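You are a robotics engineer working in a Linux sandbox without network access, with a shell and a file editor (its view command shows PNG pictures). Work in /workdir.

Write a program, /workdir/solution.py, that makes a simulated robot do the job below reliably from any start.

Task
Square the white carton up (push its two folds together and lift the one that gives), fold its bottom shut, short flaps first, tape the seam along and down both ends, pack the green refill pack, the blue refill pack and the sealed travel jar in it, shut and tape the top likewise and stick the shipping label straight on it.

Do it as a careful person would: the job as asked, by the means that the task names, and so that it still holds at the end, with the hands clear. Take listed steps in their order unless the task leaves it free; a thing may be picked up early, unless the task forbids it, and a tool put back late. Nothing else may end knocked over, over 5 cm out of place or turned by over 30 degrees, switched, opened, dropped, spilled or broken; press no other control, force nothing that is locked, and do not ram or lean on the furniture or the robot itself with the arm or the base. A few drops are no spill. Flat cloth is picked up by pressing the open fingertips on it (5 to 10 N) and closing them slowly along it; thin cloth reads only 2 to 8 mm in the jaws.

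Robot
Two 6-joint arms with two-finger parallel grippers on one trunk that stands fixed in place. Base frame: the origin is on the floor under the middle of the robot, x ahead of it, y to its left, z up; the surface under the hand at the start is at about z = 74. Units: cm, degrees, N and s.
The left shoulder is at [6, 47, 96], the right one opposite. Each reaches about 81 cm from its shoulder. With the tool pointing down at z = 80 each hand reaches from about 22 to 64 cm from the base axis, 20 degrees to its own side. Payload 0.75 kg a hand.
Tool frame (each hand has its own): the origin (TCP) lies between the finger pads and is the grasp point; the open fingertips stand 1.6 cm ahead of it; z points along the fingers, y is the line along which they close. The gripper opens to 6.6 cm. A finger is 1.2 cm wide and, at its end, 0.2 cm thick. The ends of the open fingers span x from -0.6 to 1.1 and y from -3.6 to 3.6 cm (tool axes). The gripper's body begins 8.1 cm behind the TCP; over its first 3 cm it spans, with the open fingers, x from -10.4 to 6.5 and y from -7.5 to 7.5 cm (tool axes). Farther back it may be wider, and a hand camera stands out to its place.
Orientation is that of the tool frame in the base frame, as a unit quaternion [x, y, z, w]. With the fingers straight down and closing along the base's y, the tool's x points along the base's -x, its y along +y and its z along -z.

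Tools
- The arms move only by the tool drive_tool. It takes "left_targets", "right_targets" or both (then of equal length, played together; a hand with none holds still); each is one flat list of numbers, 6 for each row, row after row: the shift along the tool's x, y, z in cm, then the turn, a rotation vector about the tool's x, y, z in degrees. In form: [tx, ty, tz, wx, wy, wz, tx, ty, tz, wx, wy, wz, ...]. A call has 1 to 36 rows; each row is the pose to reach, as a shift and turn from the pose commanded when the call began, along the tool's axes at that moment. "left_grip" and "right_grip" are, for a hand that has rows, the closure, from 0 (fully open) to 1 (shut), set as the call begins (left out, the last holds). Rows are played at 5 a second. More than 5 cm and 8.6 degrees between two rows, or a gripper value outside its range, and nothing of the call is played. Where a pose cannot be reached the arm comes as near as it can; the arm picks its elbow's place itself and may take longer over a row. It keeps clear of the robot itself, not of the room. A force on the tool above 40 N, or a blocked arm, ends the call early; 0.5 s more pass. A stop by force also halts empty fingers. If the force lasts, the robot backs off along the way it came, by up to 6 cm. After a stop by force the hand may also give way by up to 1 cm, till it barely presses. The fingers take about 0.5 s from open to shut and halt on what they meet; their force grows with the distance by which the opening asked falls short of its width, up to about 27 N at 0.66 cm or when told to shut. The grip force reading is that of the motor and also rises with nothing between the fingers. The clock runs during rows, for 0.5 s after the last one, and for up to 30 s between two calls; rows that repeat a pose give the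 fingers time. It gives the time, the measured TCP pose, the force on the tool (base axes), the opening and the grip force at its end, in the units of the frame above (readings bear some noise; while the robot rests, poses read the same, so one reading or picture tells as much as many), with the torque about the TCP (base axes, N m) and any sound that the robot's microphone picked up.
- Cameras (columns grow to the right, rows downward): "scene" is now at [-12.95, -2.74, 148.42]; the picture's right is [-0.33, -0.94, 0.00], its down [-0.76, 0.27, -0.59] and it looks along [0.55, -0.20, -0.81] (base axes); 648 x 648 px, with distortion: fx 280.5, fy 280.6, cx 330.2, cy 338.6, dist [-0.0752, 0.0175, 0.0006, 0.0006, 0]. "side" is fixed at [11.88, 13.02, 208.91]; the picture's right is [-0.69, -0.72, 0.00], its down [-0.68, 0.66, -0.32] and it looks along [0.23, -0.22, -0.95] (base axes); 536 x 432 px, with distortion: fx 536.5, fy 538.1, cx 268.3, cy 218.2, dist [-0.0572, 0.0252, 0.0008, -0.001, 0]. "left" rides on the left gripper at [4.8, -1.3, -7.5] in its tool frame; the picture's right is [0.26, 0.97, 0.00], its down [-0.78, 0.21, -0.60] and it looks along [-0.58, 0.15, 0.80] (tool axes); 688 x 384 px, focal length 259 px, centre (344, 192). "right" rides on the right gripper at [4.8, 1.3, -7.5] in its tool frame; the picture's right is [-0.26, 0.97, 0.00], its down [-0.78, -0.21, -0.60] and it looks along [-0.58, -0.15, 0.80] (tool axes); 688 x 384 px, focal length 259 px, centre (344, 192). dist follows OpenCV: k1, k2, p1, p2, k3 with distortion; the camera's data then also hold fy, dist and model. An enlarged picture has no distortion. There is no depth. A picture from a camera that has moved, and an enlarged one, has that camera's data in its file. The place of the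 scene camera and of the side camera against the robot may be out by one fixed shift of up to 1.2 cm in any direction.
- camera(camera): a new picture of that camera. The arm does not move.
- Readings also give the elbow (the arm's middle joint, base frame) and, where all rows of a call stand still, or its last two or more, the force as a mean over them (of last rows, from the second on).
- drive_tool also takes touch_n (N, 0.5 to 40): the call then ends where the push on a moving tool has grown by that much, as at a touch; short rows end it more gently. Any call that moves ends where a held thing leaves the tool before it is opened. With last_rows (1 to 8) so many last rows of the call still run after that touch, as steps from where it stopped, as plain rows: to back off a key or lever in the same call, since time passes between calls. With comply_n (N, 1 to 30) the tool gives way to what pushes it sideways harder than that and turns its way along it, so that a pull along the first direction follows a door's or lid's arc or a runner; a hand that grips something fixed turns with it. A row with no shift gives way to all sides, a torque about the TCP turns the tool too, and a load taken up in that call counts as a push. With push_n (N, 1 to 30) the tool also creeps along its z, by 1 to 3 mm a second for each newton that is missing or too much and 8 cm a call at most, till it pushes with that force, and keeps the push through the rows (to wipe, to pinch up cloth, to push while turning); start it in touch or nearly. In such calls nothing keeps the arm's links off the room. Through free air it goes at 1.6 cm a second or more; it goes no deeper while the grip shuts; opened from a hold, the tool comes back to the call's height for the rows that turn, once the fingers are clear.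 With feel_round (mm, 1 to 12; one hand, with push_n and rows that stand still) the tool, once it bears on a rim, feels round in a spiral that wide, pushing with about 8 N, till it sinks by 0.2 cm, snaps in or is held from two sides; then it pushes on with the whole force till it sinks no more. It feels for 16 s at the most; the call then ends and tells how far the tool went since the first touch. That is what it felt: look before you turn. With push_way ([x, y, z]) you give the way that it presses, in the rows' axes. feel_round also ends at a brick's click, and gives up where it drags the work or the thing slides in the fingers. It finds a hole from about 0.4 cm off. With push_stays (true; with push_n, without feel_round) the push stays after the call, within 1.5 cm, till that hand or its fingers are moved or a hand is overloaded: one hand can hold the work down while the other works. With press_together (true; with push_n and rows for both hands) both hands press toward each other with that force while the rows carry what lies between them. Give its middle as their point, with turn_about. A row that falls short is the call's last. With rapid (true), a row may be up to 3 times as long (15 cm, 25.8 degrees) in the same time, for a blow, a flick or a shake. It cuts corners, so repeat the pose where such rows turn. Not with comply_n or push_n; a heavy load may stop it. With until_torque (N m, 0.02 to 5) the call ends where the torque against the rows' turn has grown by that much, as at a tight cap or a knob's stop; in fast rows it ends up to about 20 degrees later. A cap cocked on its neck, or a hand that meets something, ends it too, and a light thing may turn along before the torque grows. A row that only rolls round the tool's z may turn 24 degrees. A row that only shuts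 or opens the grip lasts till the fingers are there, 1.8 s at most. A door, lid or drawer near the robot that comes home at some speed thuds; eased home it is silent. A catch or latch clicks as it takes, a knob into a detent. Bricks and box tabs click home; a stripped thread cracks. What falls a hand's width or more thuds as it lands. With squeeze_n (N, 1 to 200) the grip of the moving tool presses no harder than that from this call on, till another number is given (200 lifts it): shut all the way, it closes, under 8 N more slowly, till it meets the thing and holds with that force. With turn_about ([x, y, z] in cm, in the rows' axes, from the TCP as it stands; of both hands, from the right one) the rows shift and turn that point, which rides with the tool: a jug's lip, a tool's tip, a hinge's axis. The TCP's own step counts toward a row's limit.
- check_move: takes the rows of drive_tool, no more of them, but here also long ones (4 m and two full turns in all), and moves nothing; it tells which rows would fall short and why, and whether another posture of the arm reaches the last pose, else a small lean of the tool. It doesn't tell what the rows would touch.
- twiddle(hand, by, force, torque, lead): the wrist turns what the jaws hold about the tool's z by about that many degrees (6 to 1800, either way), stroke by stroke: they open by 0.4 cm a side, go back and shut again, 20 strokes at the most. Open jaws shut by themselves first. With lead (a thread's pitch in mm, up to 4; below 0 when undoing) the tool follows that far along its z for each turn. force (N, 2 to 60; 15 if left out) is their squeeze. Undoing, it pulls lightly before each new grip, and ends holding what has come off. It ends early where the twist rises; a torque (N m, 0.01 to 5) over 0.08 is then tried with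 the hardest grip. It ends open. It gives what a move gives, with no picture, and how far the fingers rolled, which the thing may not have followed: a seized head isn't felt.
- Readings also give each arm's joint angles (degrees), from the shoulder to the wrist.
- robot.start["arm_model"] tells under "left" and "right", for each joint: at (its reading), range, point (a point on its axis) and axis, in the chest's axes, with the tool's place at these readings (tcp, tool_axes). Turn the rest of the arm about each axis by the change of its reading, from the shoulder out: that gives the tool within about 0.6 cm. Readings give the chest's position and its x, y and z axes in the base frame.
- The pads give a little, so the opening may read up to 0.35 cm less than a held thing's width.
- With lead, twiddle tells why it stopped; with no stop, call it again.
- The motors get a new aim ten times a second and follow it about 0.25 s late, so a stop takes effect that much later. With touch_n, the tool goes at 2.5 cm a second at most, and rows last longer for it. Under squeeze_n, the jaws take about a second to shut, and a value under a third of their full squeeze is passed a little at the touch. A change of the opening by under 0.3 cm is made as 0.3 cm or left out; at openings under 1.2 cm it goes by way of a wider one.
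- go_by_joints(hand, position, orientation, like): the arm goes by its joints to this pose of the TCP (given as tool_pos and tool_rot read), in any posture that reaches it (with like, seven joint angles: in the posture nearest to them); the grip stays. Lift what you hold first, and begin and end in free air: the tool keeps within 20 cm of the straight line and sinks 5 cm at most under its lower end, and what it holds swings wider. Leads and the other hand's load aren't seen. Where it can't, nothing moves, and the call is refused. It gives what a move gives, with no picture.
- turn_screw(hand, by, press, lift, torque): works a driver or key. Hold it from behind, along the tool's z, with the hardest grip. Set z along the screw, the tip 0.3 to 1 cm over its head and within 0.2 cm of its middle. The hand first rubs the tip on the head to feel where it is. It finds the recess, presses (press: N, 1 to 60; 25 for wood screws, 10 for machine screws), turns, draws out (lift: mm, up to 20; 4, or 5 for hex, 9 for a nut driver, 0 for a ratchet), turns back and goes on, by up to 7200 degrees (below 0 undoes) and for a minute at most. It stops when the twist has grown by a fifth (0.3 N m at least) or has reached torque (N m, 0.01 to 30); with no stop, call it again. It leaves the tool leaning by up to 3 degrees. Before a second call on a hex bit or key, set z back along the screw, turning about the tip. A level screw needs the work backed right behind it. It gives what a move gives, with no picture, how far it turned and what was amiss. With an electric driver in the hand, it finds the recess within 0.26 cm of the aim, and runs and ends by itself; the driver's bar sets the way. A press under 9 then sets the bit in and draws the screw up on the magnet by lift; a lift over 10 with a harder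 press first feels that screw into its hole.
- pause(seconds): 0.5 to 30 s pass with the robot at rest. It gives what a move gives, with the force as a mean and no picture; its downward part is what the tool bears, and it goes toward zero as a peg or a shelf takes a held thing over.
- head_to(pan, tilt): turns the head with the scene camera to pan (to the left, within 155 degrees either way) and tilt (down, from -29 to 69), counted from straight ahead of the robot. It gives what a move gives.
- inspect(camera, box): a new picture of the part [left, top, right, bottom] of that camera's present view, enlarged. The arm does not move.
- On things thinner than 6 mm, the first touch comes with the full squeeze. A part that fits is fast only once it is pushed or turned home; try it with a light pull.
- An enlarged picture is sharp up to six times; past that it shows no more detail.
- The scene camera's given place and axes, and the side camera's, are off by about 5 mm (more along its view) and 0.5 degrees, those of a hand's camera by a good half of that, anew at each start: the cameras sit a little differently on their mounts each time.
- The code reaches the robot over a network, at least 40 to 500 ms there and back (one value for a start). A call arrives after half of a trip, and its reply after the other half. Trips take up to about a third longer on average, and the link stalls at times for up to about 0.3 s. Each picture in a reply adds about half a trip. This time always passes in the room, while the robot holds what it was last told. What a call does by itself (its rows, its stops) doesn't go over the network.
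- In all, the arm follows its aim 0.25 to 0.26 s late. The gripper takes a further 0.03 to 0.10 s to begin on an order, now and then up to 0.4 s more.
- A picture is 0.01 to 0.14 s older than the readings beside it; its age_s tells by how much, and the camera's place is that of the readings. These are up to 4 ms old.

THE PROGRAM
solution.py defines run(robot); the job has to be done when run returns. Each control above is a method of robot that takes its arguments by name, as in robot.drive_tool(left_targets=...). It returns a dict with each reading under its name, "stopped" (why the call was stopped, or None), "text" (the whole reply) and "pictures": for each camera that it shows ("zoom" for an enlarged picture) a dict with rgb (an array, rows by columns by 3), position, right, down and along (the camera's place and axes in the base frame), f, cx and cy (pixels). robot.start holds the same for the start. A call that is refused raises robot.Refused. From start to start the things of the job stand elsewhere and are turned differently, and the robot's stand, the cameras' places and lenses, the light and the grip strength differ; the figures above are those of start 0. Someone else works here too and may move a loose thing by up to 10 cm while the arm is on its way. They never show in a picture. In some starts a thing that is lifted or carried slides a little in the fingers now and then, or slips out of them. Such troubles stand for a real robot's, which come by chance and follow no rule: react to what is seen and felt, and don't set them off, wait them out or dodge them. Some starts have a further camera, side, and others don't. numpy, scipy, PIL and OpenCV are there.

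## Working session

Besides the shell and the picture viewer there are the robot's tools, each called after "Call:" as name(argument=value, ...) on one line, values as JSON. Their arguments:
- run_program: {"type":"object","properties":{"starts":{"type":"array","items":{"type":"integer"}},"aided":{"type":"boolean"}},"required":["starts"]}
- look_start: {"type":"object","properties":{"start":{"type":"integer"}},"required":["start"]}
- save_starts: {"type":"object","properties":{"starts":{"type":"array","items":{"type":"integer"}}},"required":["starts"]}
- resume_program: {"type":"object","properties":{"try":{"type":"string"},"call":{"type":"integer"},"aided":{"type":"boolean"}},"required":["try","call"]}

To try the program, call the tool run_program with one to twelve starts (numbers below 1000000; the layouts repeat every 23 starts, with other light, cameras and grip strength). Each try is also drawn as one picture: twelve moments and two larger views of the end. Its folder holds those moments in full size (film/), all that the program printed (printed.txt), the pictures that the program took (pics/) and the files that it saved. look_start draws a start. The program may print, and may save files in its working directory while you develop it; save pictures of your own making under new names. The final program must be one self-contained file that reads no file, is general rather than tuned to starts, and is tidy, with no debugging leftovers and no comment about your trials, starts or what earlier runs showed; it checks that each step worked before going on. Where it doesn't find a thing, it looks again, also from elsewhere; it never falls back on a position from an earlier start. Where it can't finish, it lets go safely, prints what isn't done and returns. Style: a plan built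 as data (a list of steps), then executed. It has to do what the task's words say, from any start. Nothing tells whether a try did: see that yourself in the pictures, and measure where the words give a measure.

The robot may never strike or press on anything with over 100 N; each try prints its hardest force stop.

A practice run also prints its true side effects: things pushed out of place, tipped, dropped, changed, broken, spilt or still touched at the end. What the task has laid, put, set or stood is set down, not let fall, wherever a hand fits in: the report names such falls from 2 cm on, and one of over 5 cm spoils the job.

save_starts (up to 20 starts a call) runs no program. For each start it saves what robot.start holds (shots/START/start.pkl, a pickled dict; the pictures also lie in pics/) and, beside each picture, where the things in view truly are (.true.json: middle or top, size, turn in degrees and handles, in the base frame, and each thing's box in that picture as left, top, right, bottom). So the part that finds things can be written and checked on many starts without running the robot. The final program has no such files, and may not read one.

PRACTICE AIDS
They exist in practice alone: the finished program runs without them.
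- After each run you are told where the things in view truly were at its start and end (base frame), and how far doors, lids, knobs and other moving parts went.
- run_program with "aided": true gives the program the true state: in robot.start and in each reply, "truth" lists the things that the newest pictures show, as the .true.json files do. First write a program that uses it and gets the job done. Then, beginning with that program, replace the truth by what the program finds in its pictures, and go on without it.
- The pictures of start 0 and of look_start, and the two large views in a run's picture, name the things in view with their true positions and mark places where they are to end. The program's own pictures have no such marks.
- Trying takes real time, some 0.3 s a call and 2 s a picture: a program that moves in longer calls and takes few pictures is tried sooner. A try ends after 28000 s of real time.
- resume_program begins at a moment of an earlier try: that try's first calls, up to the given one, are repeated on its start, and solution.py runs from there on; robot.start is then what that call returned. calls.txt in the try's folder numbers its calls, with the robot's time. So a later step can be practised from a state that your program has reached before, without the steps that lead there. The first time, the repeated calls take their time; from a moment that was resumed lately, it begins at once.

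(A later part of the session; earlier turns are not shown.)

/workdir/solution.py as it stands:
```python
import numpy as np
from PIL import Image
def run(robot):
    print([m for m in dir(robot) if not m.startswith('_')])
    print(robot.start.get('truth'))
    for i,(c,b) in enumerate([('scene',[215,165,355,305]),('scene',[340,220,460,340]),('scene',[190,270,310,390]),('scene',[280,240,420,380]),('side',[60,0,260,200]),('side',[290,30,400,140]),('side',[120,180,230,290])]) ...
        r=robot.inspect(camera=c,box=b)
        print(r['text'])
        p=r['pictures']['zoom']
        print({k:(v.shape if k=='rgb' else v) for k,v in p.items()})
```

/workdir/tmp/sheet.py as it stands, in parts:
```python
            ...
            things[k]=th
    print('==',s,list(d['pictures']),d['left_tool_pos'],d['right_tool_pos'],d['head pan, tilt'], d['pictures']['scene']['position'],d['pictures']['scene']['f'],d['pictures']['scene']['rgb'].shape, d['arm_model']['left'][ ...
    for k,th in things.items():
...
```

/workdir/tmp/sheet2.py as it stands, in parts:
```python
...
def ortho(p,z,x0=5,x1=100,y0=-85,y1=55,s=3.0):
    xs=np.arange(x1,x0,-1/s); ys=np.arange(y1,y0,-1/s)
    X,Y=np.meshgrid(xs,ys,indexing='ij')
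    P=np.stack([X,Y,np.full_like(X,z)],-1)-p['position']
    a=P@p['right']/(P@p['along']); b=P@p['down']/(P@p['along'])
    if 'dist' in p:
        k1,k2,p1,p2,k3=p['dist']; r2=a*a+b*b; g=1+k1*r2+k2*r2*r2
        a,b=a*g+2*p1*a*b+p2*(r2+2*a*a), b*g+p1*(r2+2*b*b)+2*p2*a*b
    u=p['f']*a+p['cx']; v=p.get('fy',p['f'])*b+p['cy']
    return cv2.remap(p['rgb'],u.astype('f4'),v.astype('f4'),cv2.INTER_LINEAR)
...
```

View /workdir/tmp/lay0.png

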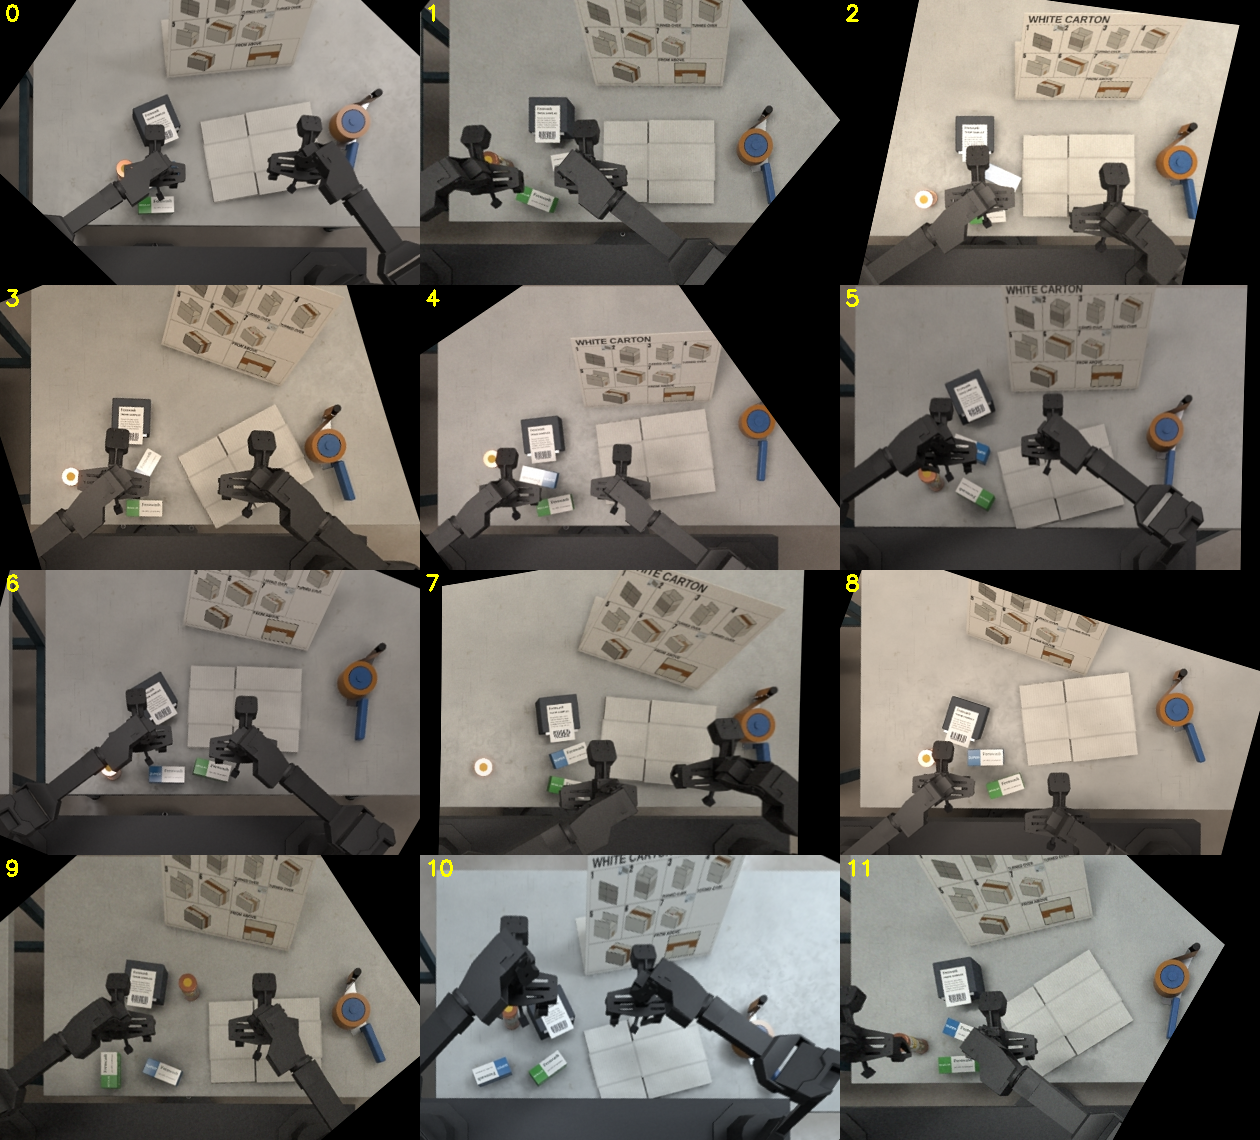

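View /workdir/tmp/lay1.png

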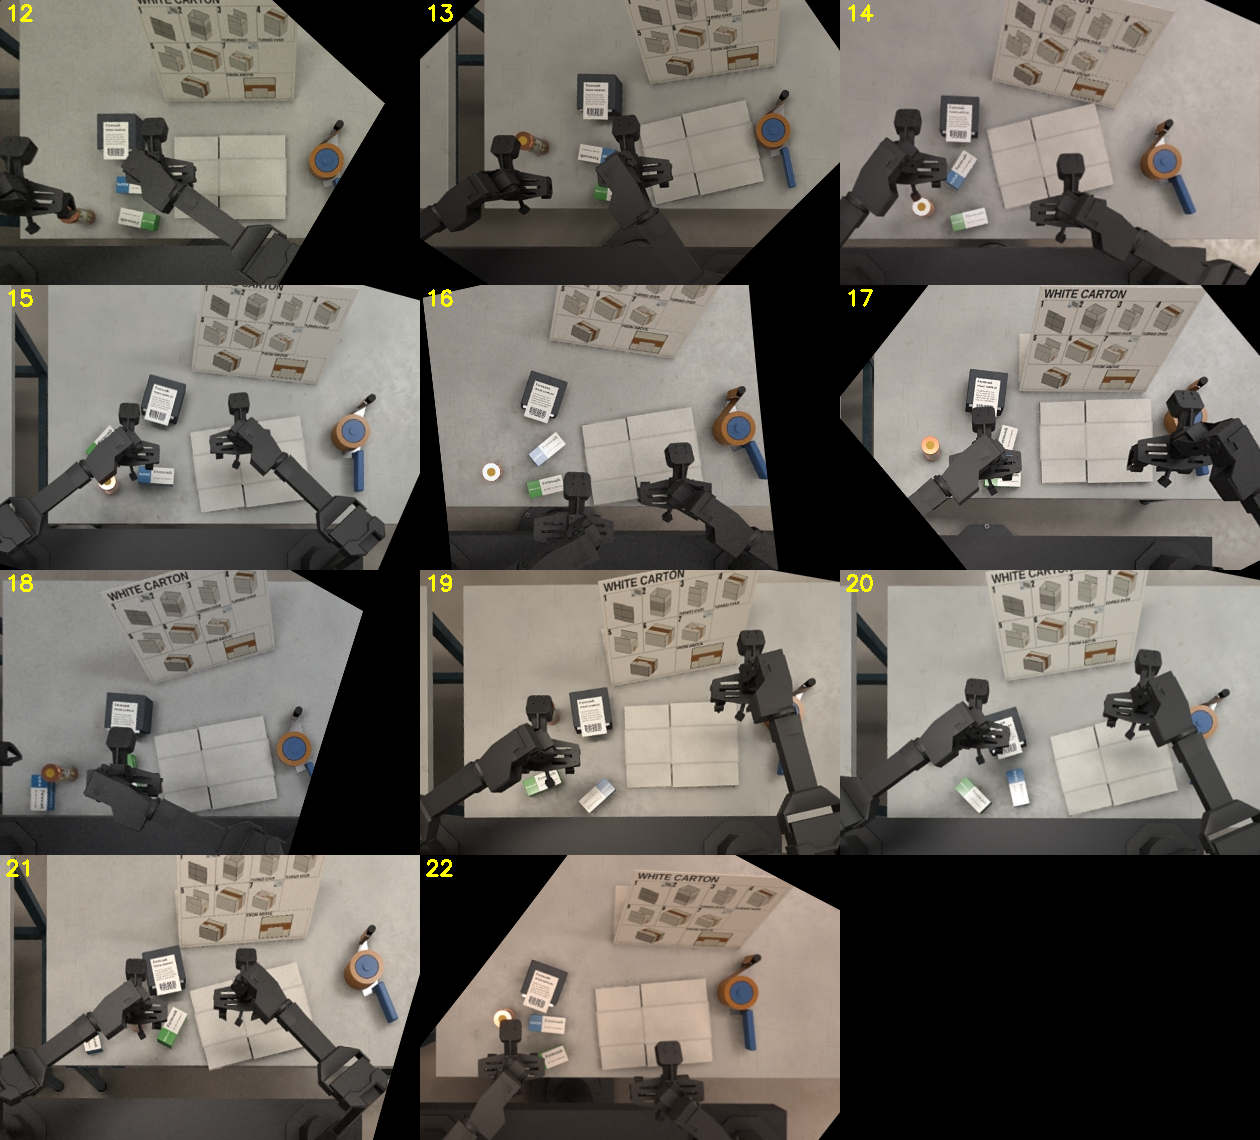

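```bash
cd /workdir; mkdir -p dev; cat > dev/lib0.py <<'E'
import numpy as np, cv2, time
from scipy.spatial.transform import Rotation as Rot
from PIL import Image
np.set_printoptions(precision=2, suppress=True, linewidth=160)
def unit(v):
    v=np.asarray(v,float); return v/np.linalg.norm(v)
def frame(z,y):
    z=unit(z); y=np.asarray(y,float); y=unit(y-z*(y@z)); return np.column_stack([np.cross(y,z),y,z])
def rot(axis,deg): return Rot.from_rotvec(unit(axis)*np.radians(deg)).as_matrix()
def rotvec(R): return np.degrees(Rot.from_matrix(R).as_rotvec())
DOWN=frame([0,0,-1],[0,1,0])
Z=np.array([0,0,1.])
class Bot:
    def __init__(s,robot):
        s.r=robot; s.last=robot.start; s.cmd={h:s.pose(h) for h in('left','right')}; s.n=0
    def pose(s,h): return np.array(s.last[h+'_tool_pos']),Rot.from_quat(s.last[h+'_tool_rot']).as_matrix()
    def rows(s,h,path):
        p0,R0=s.cmd[h]
        return [float(x) for p,R in path for x in (*(R0.T@(p-p0)),*rotvec(R0.T@R))]
    def go(s,left=None,right=None,step=3.0,turn=7.0,lg=None,rg=None,hold=0,**kw):
        way={h:w for h,w in(('left',left),('right',right)) if w is not None}
        for h in way:
            if isinstance(way[h],tuple): way[h]=[way[h]]
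        n=len(next(iter(way.values()))); paths={h:[] for h in way}; cur={h:s.cmd[h] for h in way}
        for i in range(n):
            tg={h:(np.array(way[h][i][0],float) if way[h][i][0] is not None else cur[h][0], way[h][i][1] if way[h][i][1] is not None else cur[h][1]) for h in way}
            k=max(1,*[int(np.ceil(max(np.linalg.norm(tg[h][0]-cur[h][0])/step,np.linalg.norm(rotvec(cur[h][1].T@tg[h][1]))/turn))) for h in way])
            for h in way:
                w=rotvec(cur[h][1].T@tg[h][1])
                for j in range(1,k+1):
                    paths[h].append((cur[h][0]+(tg[h][0]-cur[h][0])*j/k, cur[h][1]@Rot.from_rotvec(np.radians(w)*j/k).as_matrix()))
                cur[h]=tg[h]
        for h in way: paths[h]+= [paths[h][-1]]*hold
        N=len(paths[h])
        for a in range(0,N,36):
            args=dict(kw)
            for h in way: args[h+'_targets']=s.rows(h,paths[h][a:a+36])
            if lg is not None: args['left_grip']=lg
            if rg is not None: args['right_grip']=rg
            s.last=s.r.drive_tool(**args)
            if s.last['stopped']:
                print('STOP',s.last['stopped'])
                for h in way: s.cmd[h]=s.pose(h)
                break
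            for h in way: s.cmd[h]=paths[h][a:a+36][-1]
        return s.last
    def rep(s,tag='',hs=('left','right')):
        for h in hs:
            p,R=s.pose(h)
            print(tag,'t=%.1f'%s.last['time'],h,p,'err',p-s.cmd[h][0],rotvec(R@s.cmd[h][1].T),'F',s.last[h+'_contact_force'],'T',s.last[h+'_ft_torque'],'w',s.last[h+'_width'],'q',s.last[h+'_joint angles'])
    def cam(s,c):
        r=s.r.camera(camera=c); s.seen=r; return r['pictures'][c]
    def zoom(s,c,P,half,name=None):
        p=s.cam(c) if c in('left','right') or not hasattr(s,'c_'+c) else getattr(s,'c_'+c)
        setattr(s,'c_'+c,p)
        u,v=project(p,P); d=(np.array(P)-p['position'])@p['along']; h=p['f']*half/d
        H,W=p['rgb'].shape[:2]; hw=h*W/H
        u=np.clip(u,hw,W-hw); v=np.clip(v,h,H-h)
        r=s.r.inspect(camera=c,box=[int(max(0,u-hw)),int(max(0,v-h)),int(min(W,u+hw)),int(min(H,v+h))]); s.seen=r
        z=r['pictures']['zoom']
        if name: Image.fromarray(z['rgb']).save(name+'.png')
        return z
def project(p,P):
    P=np.asarray(P,float)-p['position']
    a=P@p['right']/(P@p['along']); b=P@p['down']/(P@p['along'])
    if 'dist' in p:
        k1,k2,p1,p2,k3=p['dist']; r2=a*a+b*b; g=1+k1*r2+k2*r2*r2
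        a,b=a*g+2*p1*a*b+p2*(r2+2*a*a), b*g+p1*(r2+2*b*b)+2*p2*a*b
    return np.stack([p['f']*a+p['cx'],p.get('fy',p['f'])*b+p['cy']],-1)
def truth(r,show=True):
    for t in r.get('truth',[]):
        if show: print('   ',{k:v for k,v in t.items() if k not in('box','moves','shut_open')})
E
cat > dev/e1.py <<'E'
def run(robot):
    b=Bot(robot)
    t=time.time()
    r=b.go(left=([30,35,110],DOWN),right=([42,-58,105],DOWN)); print(time.time()-t,r['text'],list(r['pictures']),list(r)); b.rep()
    truth(r)
    g=np.array([52,-62,77.])
    b.zoom('scene',g,18)
    b.zoom('side',g,18)
    b.zoom('scene',[56,4,80],10)
    b.zoom('scene',[74,-20,88],22)
    for p,R in [([50,-62,90],DOWN),([58,-66,88],DOWN),([60,-62,86],rot(Z,-80)@rot([0,1,0],-25)@DOWN),([60,-72,88],rot(Z,90)@rot([0,1,0],-10)@DOWN),([40,-62,86],rot([0,1,0],-20)@DOWN)]:
        b.go(right=[(b.cmd['right'][0]+[0,0,3],None),(p,R)]); b.rep(hs=['right'])
        b.cam('right'); truth(b.seen)
        b.zoom('right',[60,-66,77],9)
E
cat > mk.sh <<'E'
#!/bin/bash
cat "$@" > /workdir/solution.py
python3 -m py_compile /workdir/solution.py
E
chmod +x mk.sh; ./mk.sh dev/lib0.py dev/e1.py
```

```text
(no output)
```

Call:
run_program(starts=[0], aided=true)

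```text
start 0: the program ran to its end; ended at 22 s after 27 calls; force stops 0; side effects: none; picture: runs/004_start0/film.png
truly, at the start (base frame, cm): white carton middle [47.8, -23.3, 74.2], turned -80.0 degrees; refill pack middle [31.2, 4.2, 76.0], turned -88.0 degrees; white carton inside top [42.4, -24.3, 81.8], turned -80.0 degrees; refill pack middle [40.9, 2.7, 76.0], turned 113.0 degrees; sealed travel jar middle [41.4, 14.2, 79.1], turned -78.0 degrees; shipping label middle [55.4, 3.3, 81.5], turned -67.0 degrees; white carton left bottom flap middle [37.8, -21.5, 74.8], turned to 0.0 degrees (shut 90.0, open 0.0); white carton front bottom flap middle [38.0, -25.1, 74.2], turned to 0.0 degrees (shut 90.0, open 0.0); white carton back bottom flap middle [40.7, -39.8, 75.1], turned to 0.0 degrees (shut 90.0, open 0.0); white carton left wall middle [47.1, -19.8, 74.8], turned to 2.0 degrees (shut 90.0, open 0.0); label feeder middle [57.8, 4.3, 77.7], turned -67.0 degrees; white carton back wall middle [50.4, -38.1, 75.1], turned to 178.0 degrees (shut 90.0, open 0.0); white carton left top flap middle [56.5, -18.2, 74.8], turned to 0.0 degrees (shut 90.0, open 0.0); white carton front top flap middle [57.5, -21.5, 74.2], turned to 0.0 degrees (shut 90.0, open 0.0); white carton back top flap middle [60.2, -36.3, 75.1], turned to 0.0 degrees (shut 90.0, open 0.0)
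truly, at the end (base frame, cm): white carton middle [47.8, -23.3, 74.2], turned -80.0 degrees; refill pack middle [31.2, 4.2, 76.0], turned -88.0 degrees; white carton inside top [42.4, -24.3, 81.8], turned -80.0 degrees; refill pack middle [40.9, 2.7, 76.0], turned 113.0 degrees; sealed travel jar middle [41.4, 14.2, 79.1], turned -78.0 degrees; shipping label middle [55.4, 3.3, 81.5], turned -67.0 degrees; blue tape gun middle [54.2, -58.4, 76.9], turned -11.0 degrees; white carton right top flap middle [60.4, -39.8, 74.4], turned to -0.0 degrees (shut 90.0, open 0.0); white carton right bottom flap middle [41.7, -43.2, 74.4], turned to -0.0 degrees (shut 90.0, open 0.0); white carton back wall middle [50.4, -38.1, 75.1], turned to 178.0 degrees (shut 90.0, open 0.0); white carton back top flap middle [60.2, -36.3, 75.1], turned to 0.0 degrees (shut 90.0, open 0.0); white carton back bottom flap middle [40.7, -39.8, 75.1], turned to 0.0 degrees (shut 90.0, open 0.0)
truly, parts that move: white carton left bottom flap turns from 90 (shut) to 0 (open) degrees: 0 at the start, 0 to 0 on the way, 0 at the end; white carton front bottom flap turns from 90 (shut) to 0 (open) degrees: 0 at the start, 0 to 0 on the way, 0 at the end; white carton back bottom flap turns from 90 (shut) to 0 (open) degrees: 0 at the start, 0 to 0 on the way, 0 at the end; white carton left wall turns from 90 (shut) to 0 (open) degrees: 2 at the start, 2 to 2 on the way, 2 at the end; white carton back wall turns from 90 (shut) to 0 (open) degrees: 178 at the start, 178 to 178 on the way, 178 at the end; white carton left top flap turns from 90 (shut) to 0 (open) degrees: 0 at the start, 0 to 0 on the way, 0 at the end; white carton front top flap turns from 90 (shut) to 0 (open) degrees: 0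 at the start, 0 to 0 on the way, 0 at the end; white carton back top flap turns from 90 (shut) to 0 (open) degrees: 0 at the start, 0 to 0 on the way, 0 at the end
te carton back wall', 'centre': [50.4, -38.1, 75.1], 'axis': [-0.98, -0.18, 0.0], 'pivot': [52.4, -48.9, 74.9], 'now': 178.0}
    {'name': 'white carton back top flap', 'centre': [60.2, -36.3, 75.1], 'handles': [[63.1, -35.8, 75.1]], 'axis': [-0.18, 0.98, 0.0], 'pivot': [56.4, -37.0, 75.1], 'now': 0.0}
    {'name': 'white carton back bottom flap', 'centre': [40.7, -39.8, 75.1], 'handles': [[38.4, -43.8, 75.1]], 'axis': [0.18, -0.98, 0.0], 'pivot': [44.5, -39.1, 75.1], 'now': 0.0}
 t=21.0 right [ 59.61 -70.61  87.  ] err [19.61 -8.61  1.  ] [-5.42  7.25 77.91] F [10.5, -4.5, -3.8] T [0.16, 0.04, 0.02] w 6.61 q [-27.5, 66.5, 0.0, 15.8, 11.2, 101.0, -103.8]
    {'name': 'white carton', 'centre': [47.8, -23.3, 74.2], 'size': [22.0, 12.1, 0.4], 'yaw': -80.0, 'tilt': 0, 'foot_top_z': [74.0, 74.3]}
    {'name': 'refill pack', 'centre': [31.2, 4.2, 76.0], 'size': [11.5, 5.2, 4.0], 'yaw': -88.0, 'tilt': 0, 'foot_top_z': [74.0, 78.0]}
    {'name': 'white carton inside', 'top': [42.4, -24.3, 81.8], 'size': [20.8, 13.8], 'yaw': -80.0}
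    {'name': 'refill pack', 'centre': [40.9, 2.7, 76.0], 'size': [11.5, 5.2, 4.0], 'yaw': 113.0, 'tilt': 0, 'foot_top_z': [74.0, 78.0]}
    {'name': 'sealed travel jar', 'centre': [41.4, 14.2, 79.1], 'size': [5.6, 5.6, 10.2], 'yaw': -78.0, 'tilt': 0, 'foot_top_z': [74.0, 84.2]}
    {'name': 'shipping label', 'centre': [55.4, 3.3, 81.5], 'size': [7.6, 11.4, 0.0], 'yaw': -67.0, 'tilt': 0, 'foot_top_z': [81.4, 81.6]}
    {'name': 'blue tape gun', 'centre': [54.2, -58.4, 76.9], 'size': [30.7, 12.5, 5.8], 'yaw': -11.0, 'tilt': 0, 'foot_top_z': [74.0, 79.8], 'handles': [[44.7, -58.3, 76.9]]}
    {'name': 'white carton right top flap', 'centre': [60.4, -39.8, 74.4], 'handles': [[63.3, -39.3, 74.4]], 'axis': [0.18, -0.98, 0.03], 'pivot': [56.6, -40.5, 74.4], 'now': -0.0}
    {'name': 'white carton right bottom flap', 'centre': [41.7, -43.2, 74.4], 'handles': [[38.4, -41.4, 74.4]], 'axis': [-0.18, 0.98, -0.03], 'pivot': [45.5, -42.5, 74.4], 'now': -0.0}
    {'name': 'white carton back wall', 'centre': [50.4, -38.1, 75.1], 'axis': [-0.98, -0.18, 0.0], 'pivot': [52.4, -48.9, 74.9], 'now': 178.0}
    {'name': 'white carton back top flap', 'centre': [60.2, -36.3, 75.1], 'handles': [[63.1, -35.8, 75.1]], 'axis': [-0.18, 0.98, 0.0], 'pivot': [56.4, -37.0, 75.1], 'now': 0.0}
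    {'name': 'white carton back bottom flap', 'centre': [40.7, -39.8, 75.1], 'handles': [[38.4, -43.8, 75.1]], 'axis': [0.18, -0.98, 0.0], 'pivot': [44.5, -39.1, 75.1], 'now': 0.0}
```

```bash
cd /workdir; grep -v "^    {" runs/004_start0/printed.txt | cut -c1-400; ls runs/004_start0/pics/*.png | xargs -n1 basename | tr '\n' ' '
cat > mont.py <<'E'
#!/usr/bin/env python3
import sys,glob,os
from PIL import Image, ImageDraw
# usage: mont.py out cols height files...
out,cols,H=sys.argv[1],int(sys.argv[2]),int(sys.argv[3]); fs=sys.argv[4:]
ims=[]
for f in fs:
    im=Image.open(f).convert('RGB'); im=im.resize((round(im.width*H/im.height),H),Image.LANCZOS)
    d=ImageDraw.Draw(im); t=os.path.basename(f)[:-4]; d.rectangle([0,0,7*len(t),12],fill=(0,0,0)); d.text((2,0),t,fill=(255,255,0)); ims.append(im)
rows=[ims[i:i+cols] for i in range(0,len(ims),cols)]
W=max(sum(i.width for i in r) for r in rows)
M=Image.new('RGB',(W,H*len(rows)))
for j,r in enumerate(rows):
    x=0
    for i in r: M.paste(i,(x,j*H)); x+=i.width
M.save(out); print(M.size)
E
chmod +x mont.py
```

```text
1.2653887271881104 time: 3.0
left_tool_pos: [30.32, 34.96, 110.1]
left_tool_rot: [-0.001, 1.0, -0.004, 0.001]
left_contact_force: [6.3, -4.7, 4.6]
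left_ft_torque: [-0.05, -0.28, 0.02]
left_width: 6.61
left_gripper_force: 0.1
left_joint angles: [26.0, -16.4, 0.0, 99.5, 0.5, 96.7, 26.1]
left_elbow: [3.49, 48.21, 126.52]
right_tool_pos: [41.67, -57.78, 104.44]
right_tool_rot: [0.0, 1.0, 0.004, -0.002]
right_contact_force: [-8.1, 2.7, -4.5]
right_ft_torque: [-0.17, -0.26, -0.06]
right_width: 6.61
right_gripper_force: 0.0
right_joint angles: [-17.0, 2.8, 0.0, 89.6, 0.4, 88.0, -17.1]
right_elbow: [13.11, -49.21, 125.7]
left joints allow a turn about the tool's z of: [200.0, -150.0]
right joints allow a turn about the tool's z of: [190.0, -150.0]
chest position: [-0.01, 0.02, 96.0]
chest axes: [[1.0, 0.0, 0.0], [0.0, 1.0, 0.0], [0.0, 0.0, 1.0]]
head pan, tilt: [-19.5, 54.1] [] ['stopped', 'text', 'time', 'left_tool_pos', 'left_tool_rot', 'left_contact_force', 'left_ft_torque', 'left_width', 'left_gripper_force', 'left_joint angles', 'left_elbow', 'right_tool_pos', 'right_tool_rot', 'right_contact_force', 'right_ft_torque', 'right_width', 'right_gripper_force', 'right_joint angles', 'right_elbow', "left joints allow a turn about the tool'
 t=3.0 left [ 30.32  34.96 110.1 ] err [ 0.32 -0.04  0.1 ] [-0.46 -0.11  0.11] F [6.3, -4.7, 4.6] T [-0.05, -0.28, 0.02] w 6.61 q [26.0, -16.4, 0.0, 99.5, 0.5, 96.7, 26.1]
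 t=3.0 right [ 41.67 -57.78 104.44] err [-0.33  0.22 -0.56] [0.46 0.23 0.  ] F [-8.1, 2.7, -4.5] T [-0.17, -0.26, -0.06] w 6.61 q [-17.0, 2.8, 0.0, 89.6, 0.4, 88.0, -17.1]
 t=6.7 right [ 49.73 -61.68  89.89] err [-0.27  0.32 -0.11] [0.92 0.46 0.  ] F [-9.0, 4.5, 0.6] T [0.0, 0.26, 0.02] w 6.61 q [-18.9, 25.6, 0.0, 85.0, 0.7, 70.2, -19.1]
 t=9.1 right [ 57.8  -65.42  87.72] err [-0.2   0.58 -0.28] [ 0.8   0.23 -0.11] F [-14.6, 5.2, -1.4] T [-0.15, -0.24, -0.02] w 6.61 q [-19.8, 45.6, 0.0, 54.1, 0.7, 80.8, -19.9]
 t=13.0 right [ 59.78 -61.67  85.78] err [-0.22  0.33 -0.22] [ 1.05  0.3  -0.07] F [-14.4, 1.5, 0.1] T [0.14, -0.28, 0.07] w 6.61 q [-7.3, 42.3, 0.0, 67.4, -25.2, 65.2, 82.4]
 t=19.4 right [ 60.08 -70.82  87.84] err [ 0.08  1.18 -0.16] [  0.93  -1.73 -11.89] F [0.4, 0.8, 2.3] T [0.05, -0.14, -0.01] w 6.61 q [-27.5, 66.3, 0.0, 14.5, 11.2, 100.5, -103.8]
 t=21.0 right [ 59.61 -70.61  87.  ] err [19.61 -8.61  1.  ] [-5.42  7.25 77.91] F [10.5, -4.5, -3.8] T [0.16, 0.04, 0.02] w 6.61 q [-27.5, 66.5, 0.0, 15.8, 11.2, 101.0, -103.8]
000_left.png 000_right.png 000_scene.png 000_side.png 002_scene.png 003_zoom.png 004_side.png 005_zoom.png 006_zoom.png 007_zoom.png 009_right.png 010_right.png 011_zoom.png 014_right.png 015_right.png 016_zoom.png 018_right.png 019_right.png 020_zoom.png 023_right.png 024_right.png 025_zoom.png 027_right.png 028_right.png 029_zoom.png 
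```

```bash
cd /workdir; P=runs/004_start0/pics; ./mont.py tmp/m.png 2 648 $P/003_zoom.png $P/005_zoom.png $P/006_zoom.png $P/007_zoom.png;  ./mont.py tmp/m2.png 2 384 $P/010_right.png $P/011_zoom.png $P/015_right.png $P/016_zoom.png $P/019_right.png $P/020_zoom.png $P/024_right.png $P/025_zoom.png; cat runs/004_start0/calls.txt | tr '\n' ';'
```

```text
(1448, 1296)
(1376, 1536)
1 3.0 s drive_tool;2 3.1 s camera;3 3.4 s inspect;4 3.6 s camera;5 3.8 s inspect;6 4.1 s inspect;7 4.3 s inspect;8 6.7 s drive_tool;9 6.8 s camera;10 7.1 s camera;11 7.3 s inspect;12 9.1 s drive_tool;13 9.2 s camera;14 9.4 s camera;15 9.7 s inspect;16 13.0 s drive_tool;17 13.2 s camera;18 13.4 s camera;19 13.7 s inspect;20 19.4 s drive_tool;21 19.6 s camera;22 19.8 s camera;23 20.0 s inspect;24 21.0 s drive_tool;25 21.1 s camera;26 21.3 s camera;27 21.6 s inspect;
```

View /workdir/tmp/m.png

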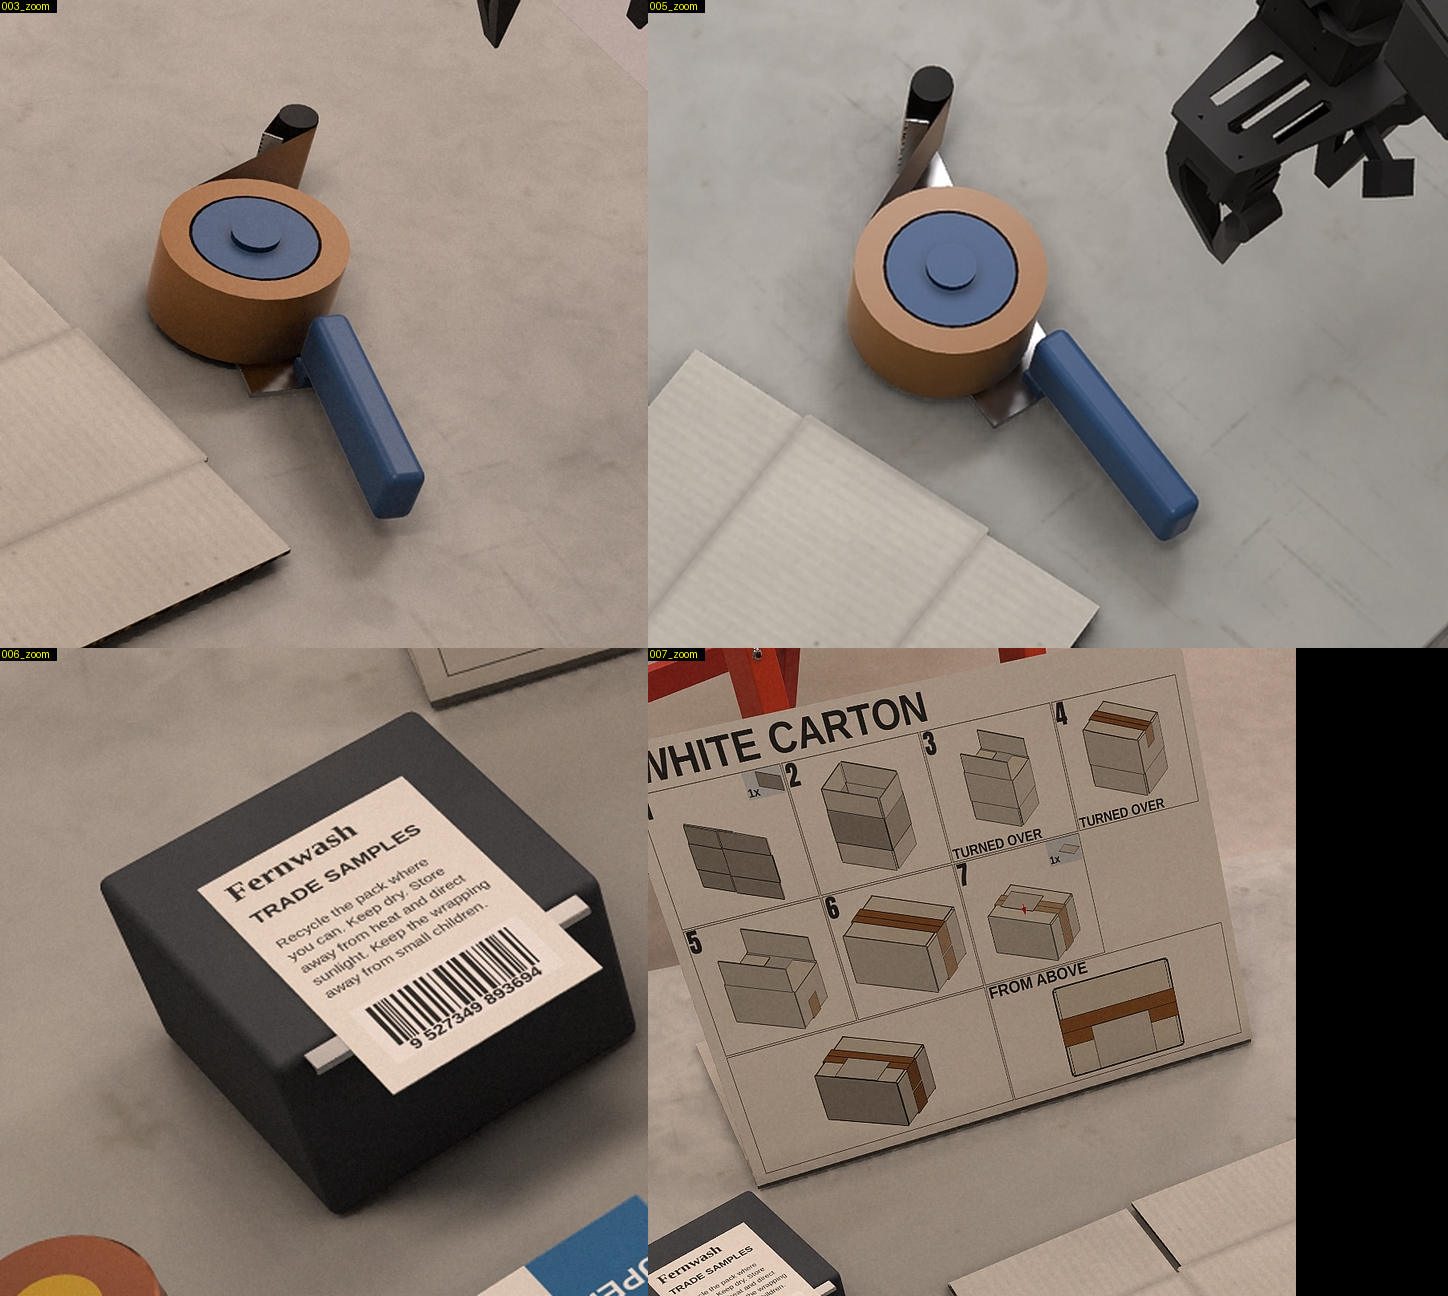

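View /workdir/tmp/m2.png

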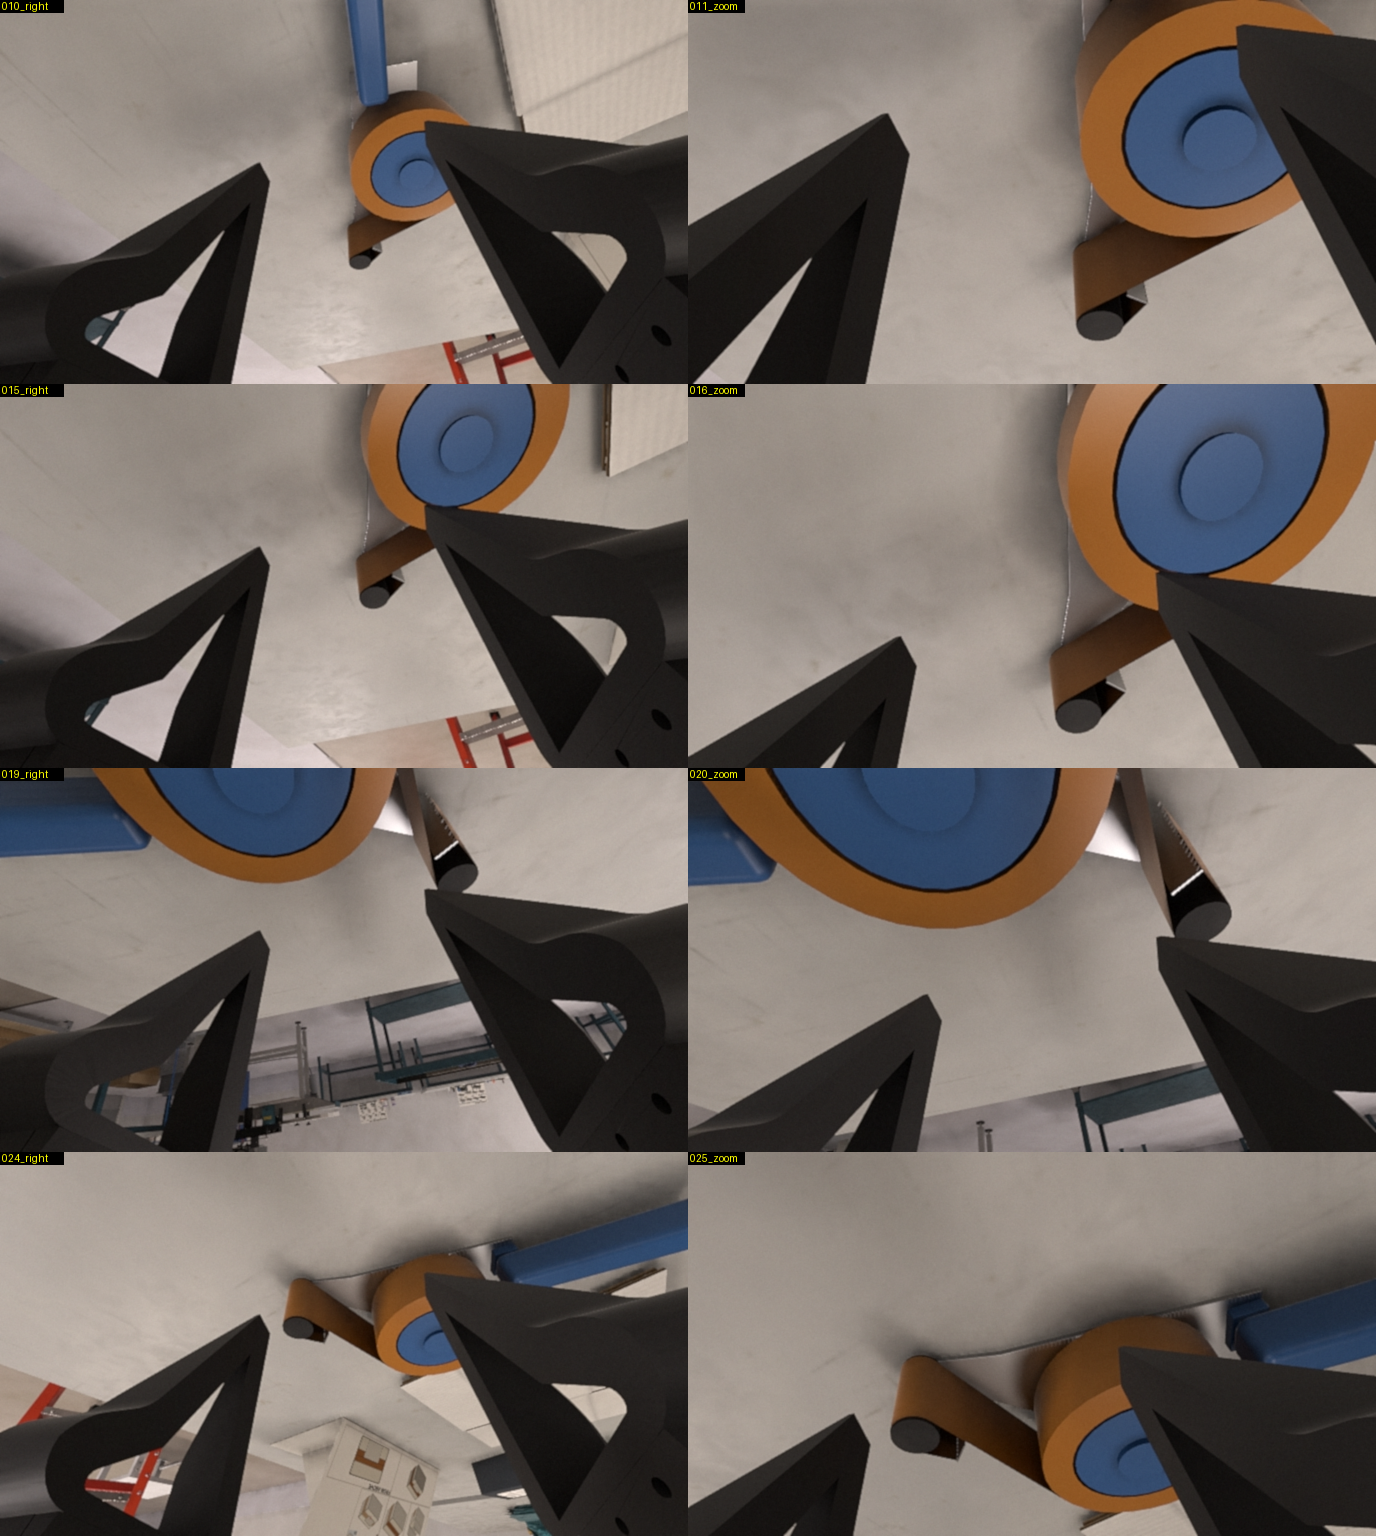

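```bash
cd /workdir; cat > dev/viz.py <<'E'
import json, numpy as np, cv2
from PIL import Image, ImageDraw
def load(f):
    f=f[:-4] if f.endswith('.png') else f
    p=json.load(open(f+'.json'))
    for k in('position','right','down','along'): p[k]=np.array(p[k],float)
    p['rgb']=np.array(Image.open(f+'.png').convert('RGB')); return p
def project(p,P):
    P=np.asarray(P,float)-p['position']
    a=P@p['right']/(P@p['along']); b=P@p['down']/(P@p['along'])
    if 'dist' in p:
        k1,k2,p1,p2,k3=p['dist']; r2=a*a+b*b; g=1+k1*r2+k2*r2*r2
        a,b=a*g+2*p1*a*b+p2*(r2+2*a*a), b*g+p1*(r2+2*b*b)+2*p2*a*b
    return np.stack([p['f']*a+p['cx'],p.get('fy',p['f'])*b+p['cy']],-1)
def ray(p,uv):
    uv=np.asarray(uv,float)
    d=p['along']+((uv[...,0:1]-p['cx'])/p['f'])*p['right']+((uv[...,1:2]-p['cy'])/p['f'])*p['down']
    return d/np.linalg.norm(d,axis=-1,keepdims=True)
def onz(p,uv,z):
    d=ray(p,uv); return p['position']+d*((z-p['position'][2])/d[...,2:3])
def tri(obs):
    A=np.zeros((3,3)); b=np.zeros(3)
    for p,uv in obs:
        d=ray(p,uv); M=np.eye(3)-np.outer(d,d); A+=M; b+=M@p['position']
    return np.linalg.solve(A,b)
def ortho(p,z,x0,x1,y0,y1,s,grid=0):
    xs=np.arange(x1,x0,-1/s); ys=np.arange(y1,y0,-1/s)
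    X,Y=np.meshgrid(xs,ys,indexing='ij')
    uv=project(p,np.stack([X,Y,np.full_like(X,z)],-1)).astype('f4')
    im=cv2.remap(p['rgb'],uv[...,0],uv[...,1],cv2.INTER_CUBIC)
    if grid:
        for x in range(int(np.ceil(x0)),int(x1)+1):
            if x%grid==0:
                cv2.putText(im,str(x),(0,int((x1-x)*s)),0,0.4,(255,0,0),1)
                for y in range(int(np.ceil(y0)),int(y1)+1):
                    if y%grid==0:
                        cv2.circle(im,(round((y1-y)*s),round((x1-x)*s)),1,(255,0,0),-1); cv2.putText(im,str(y),(int((y1-y)*s),10),0,0.35,(255,0,0),1)
    return im
E
cat > tmp/a.py <<'E'
import sys; sys.path.insert(0,'dev')
from viz import *
P='runs/004_start0/pics/'
a=ortho(load(P+'005_zoom'),79.4,36,72,-68,-48,26,2)
b=ortho(load(P+'003_zoom'),79.4,36,72,-68,-48,26,2)
c=ortho(load(P+'016_zoom'),79.4,60,72,-69,-57,26*3,1)
Image.fromarray(np.hstack([a,b,c[:a.shape[0],200:750]])).save('tmp/m.png')
E
python3 tmp/a.py
```

```text
(no output)
```

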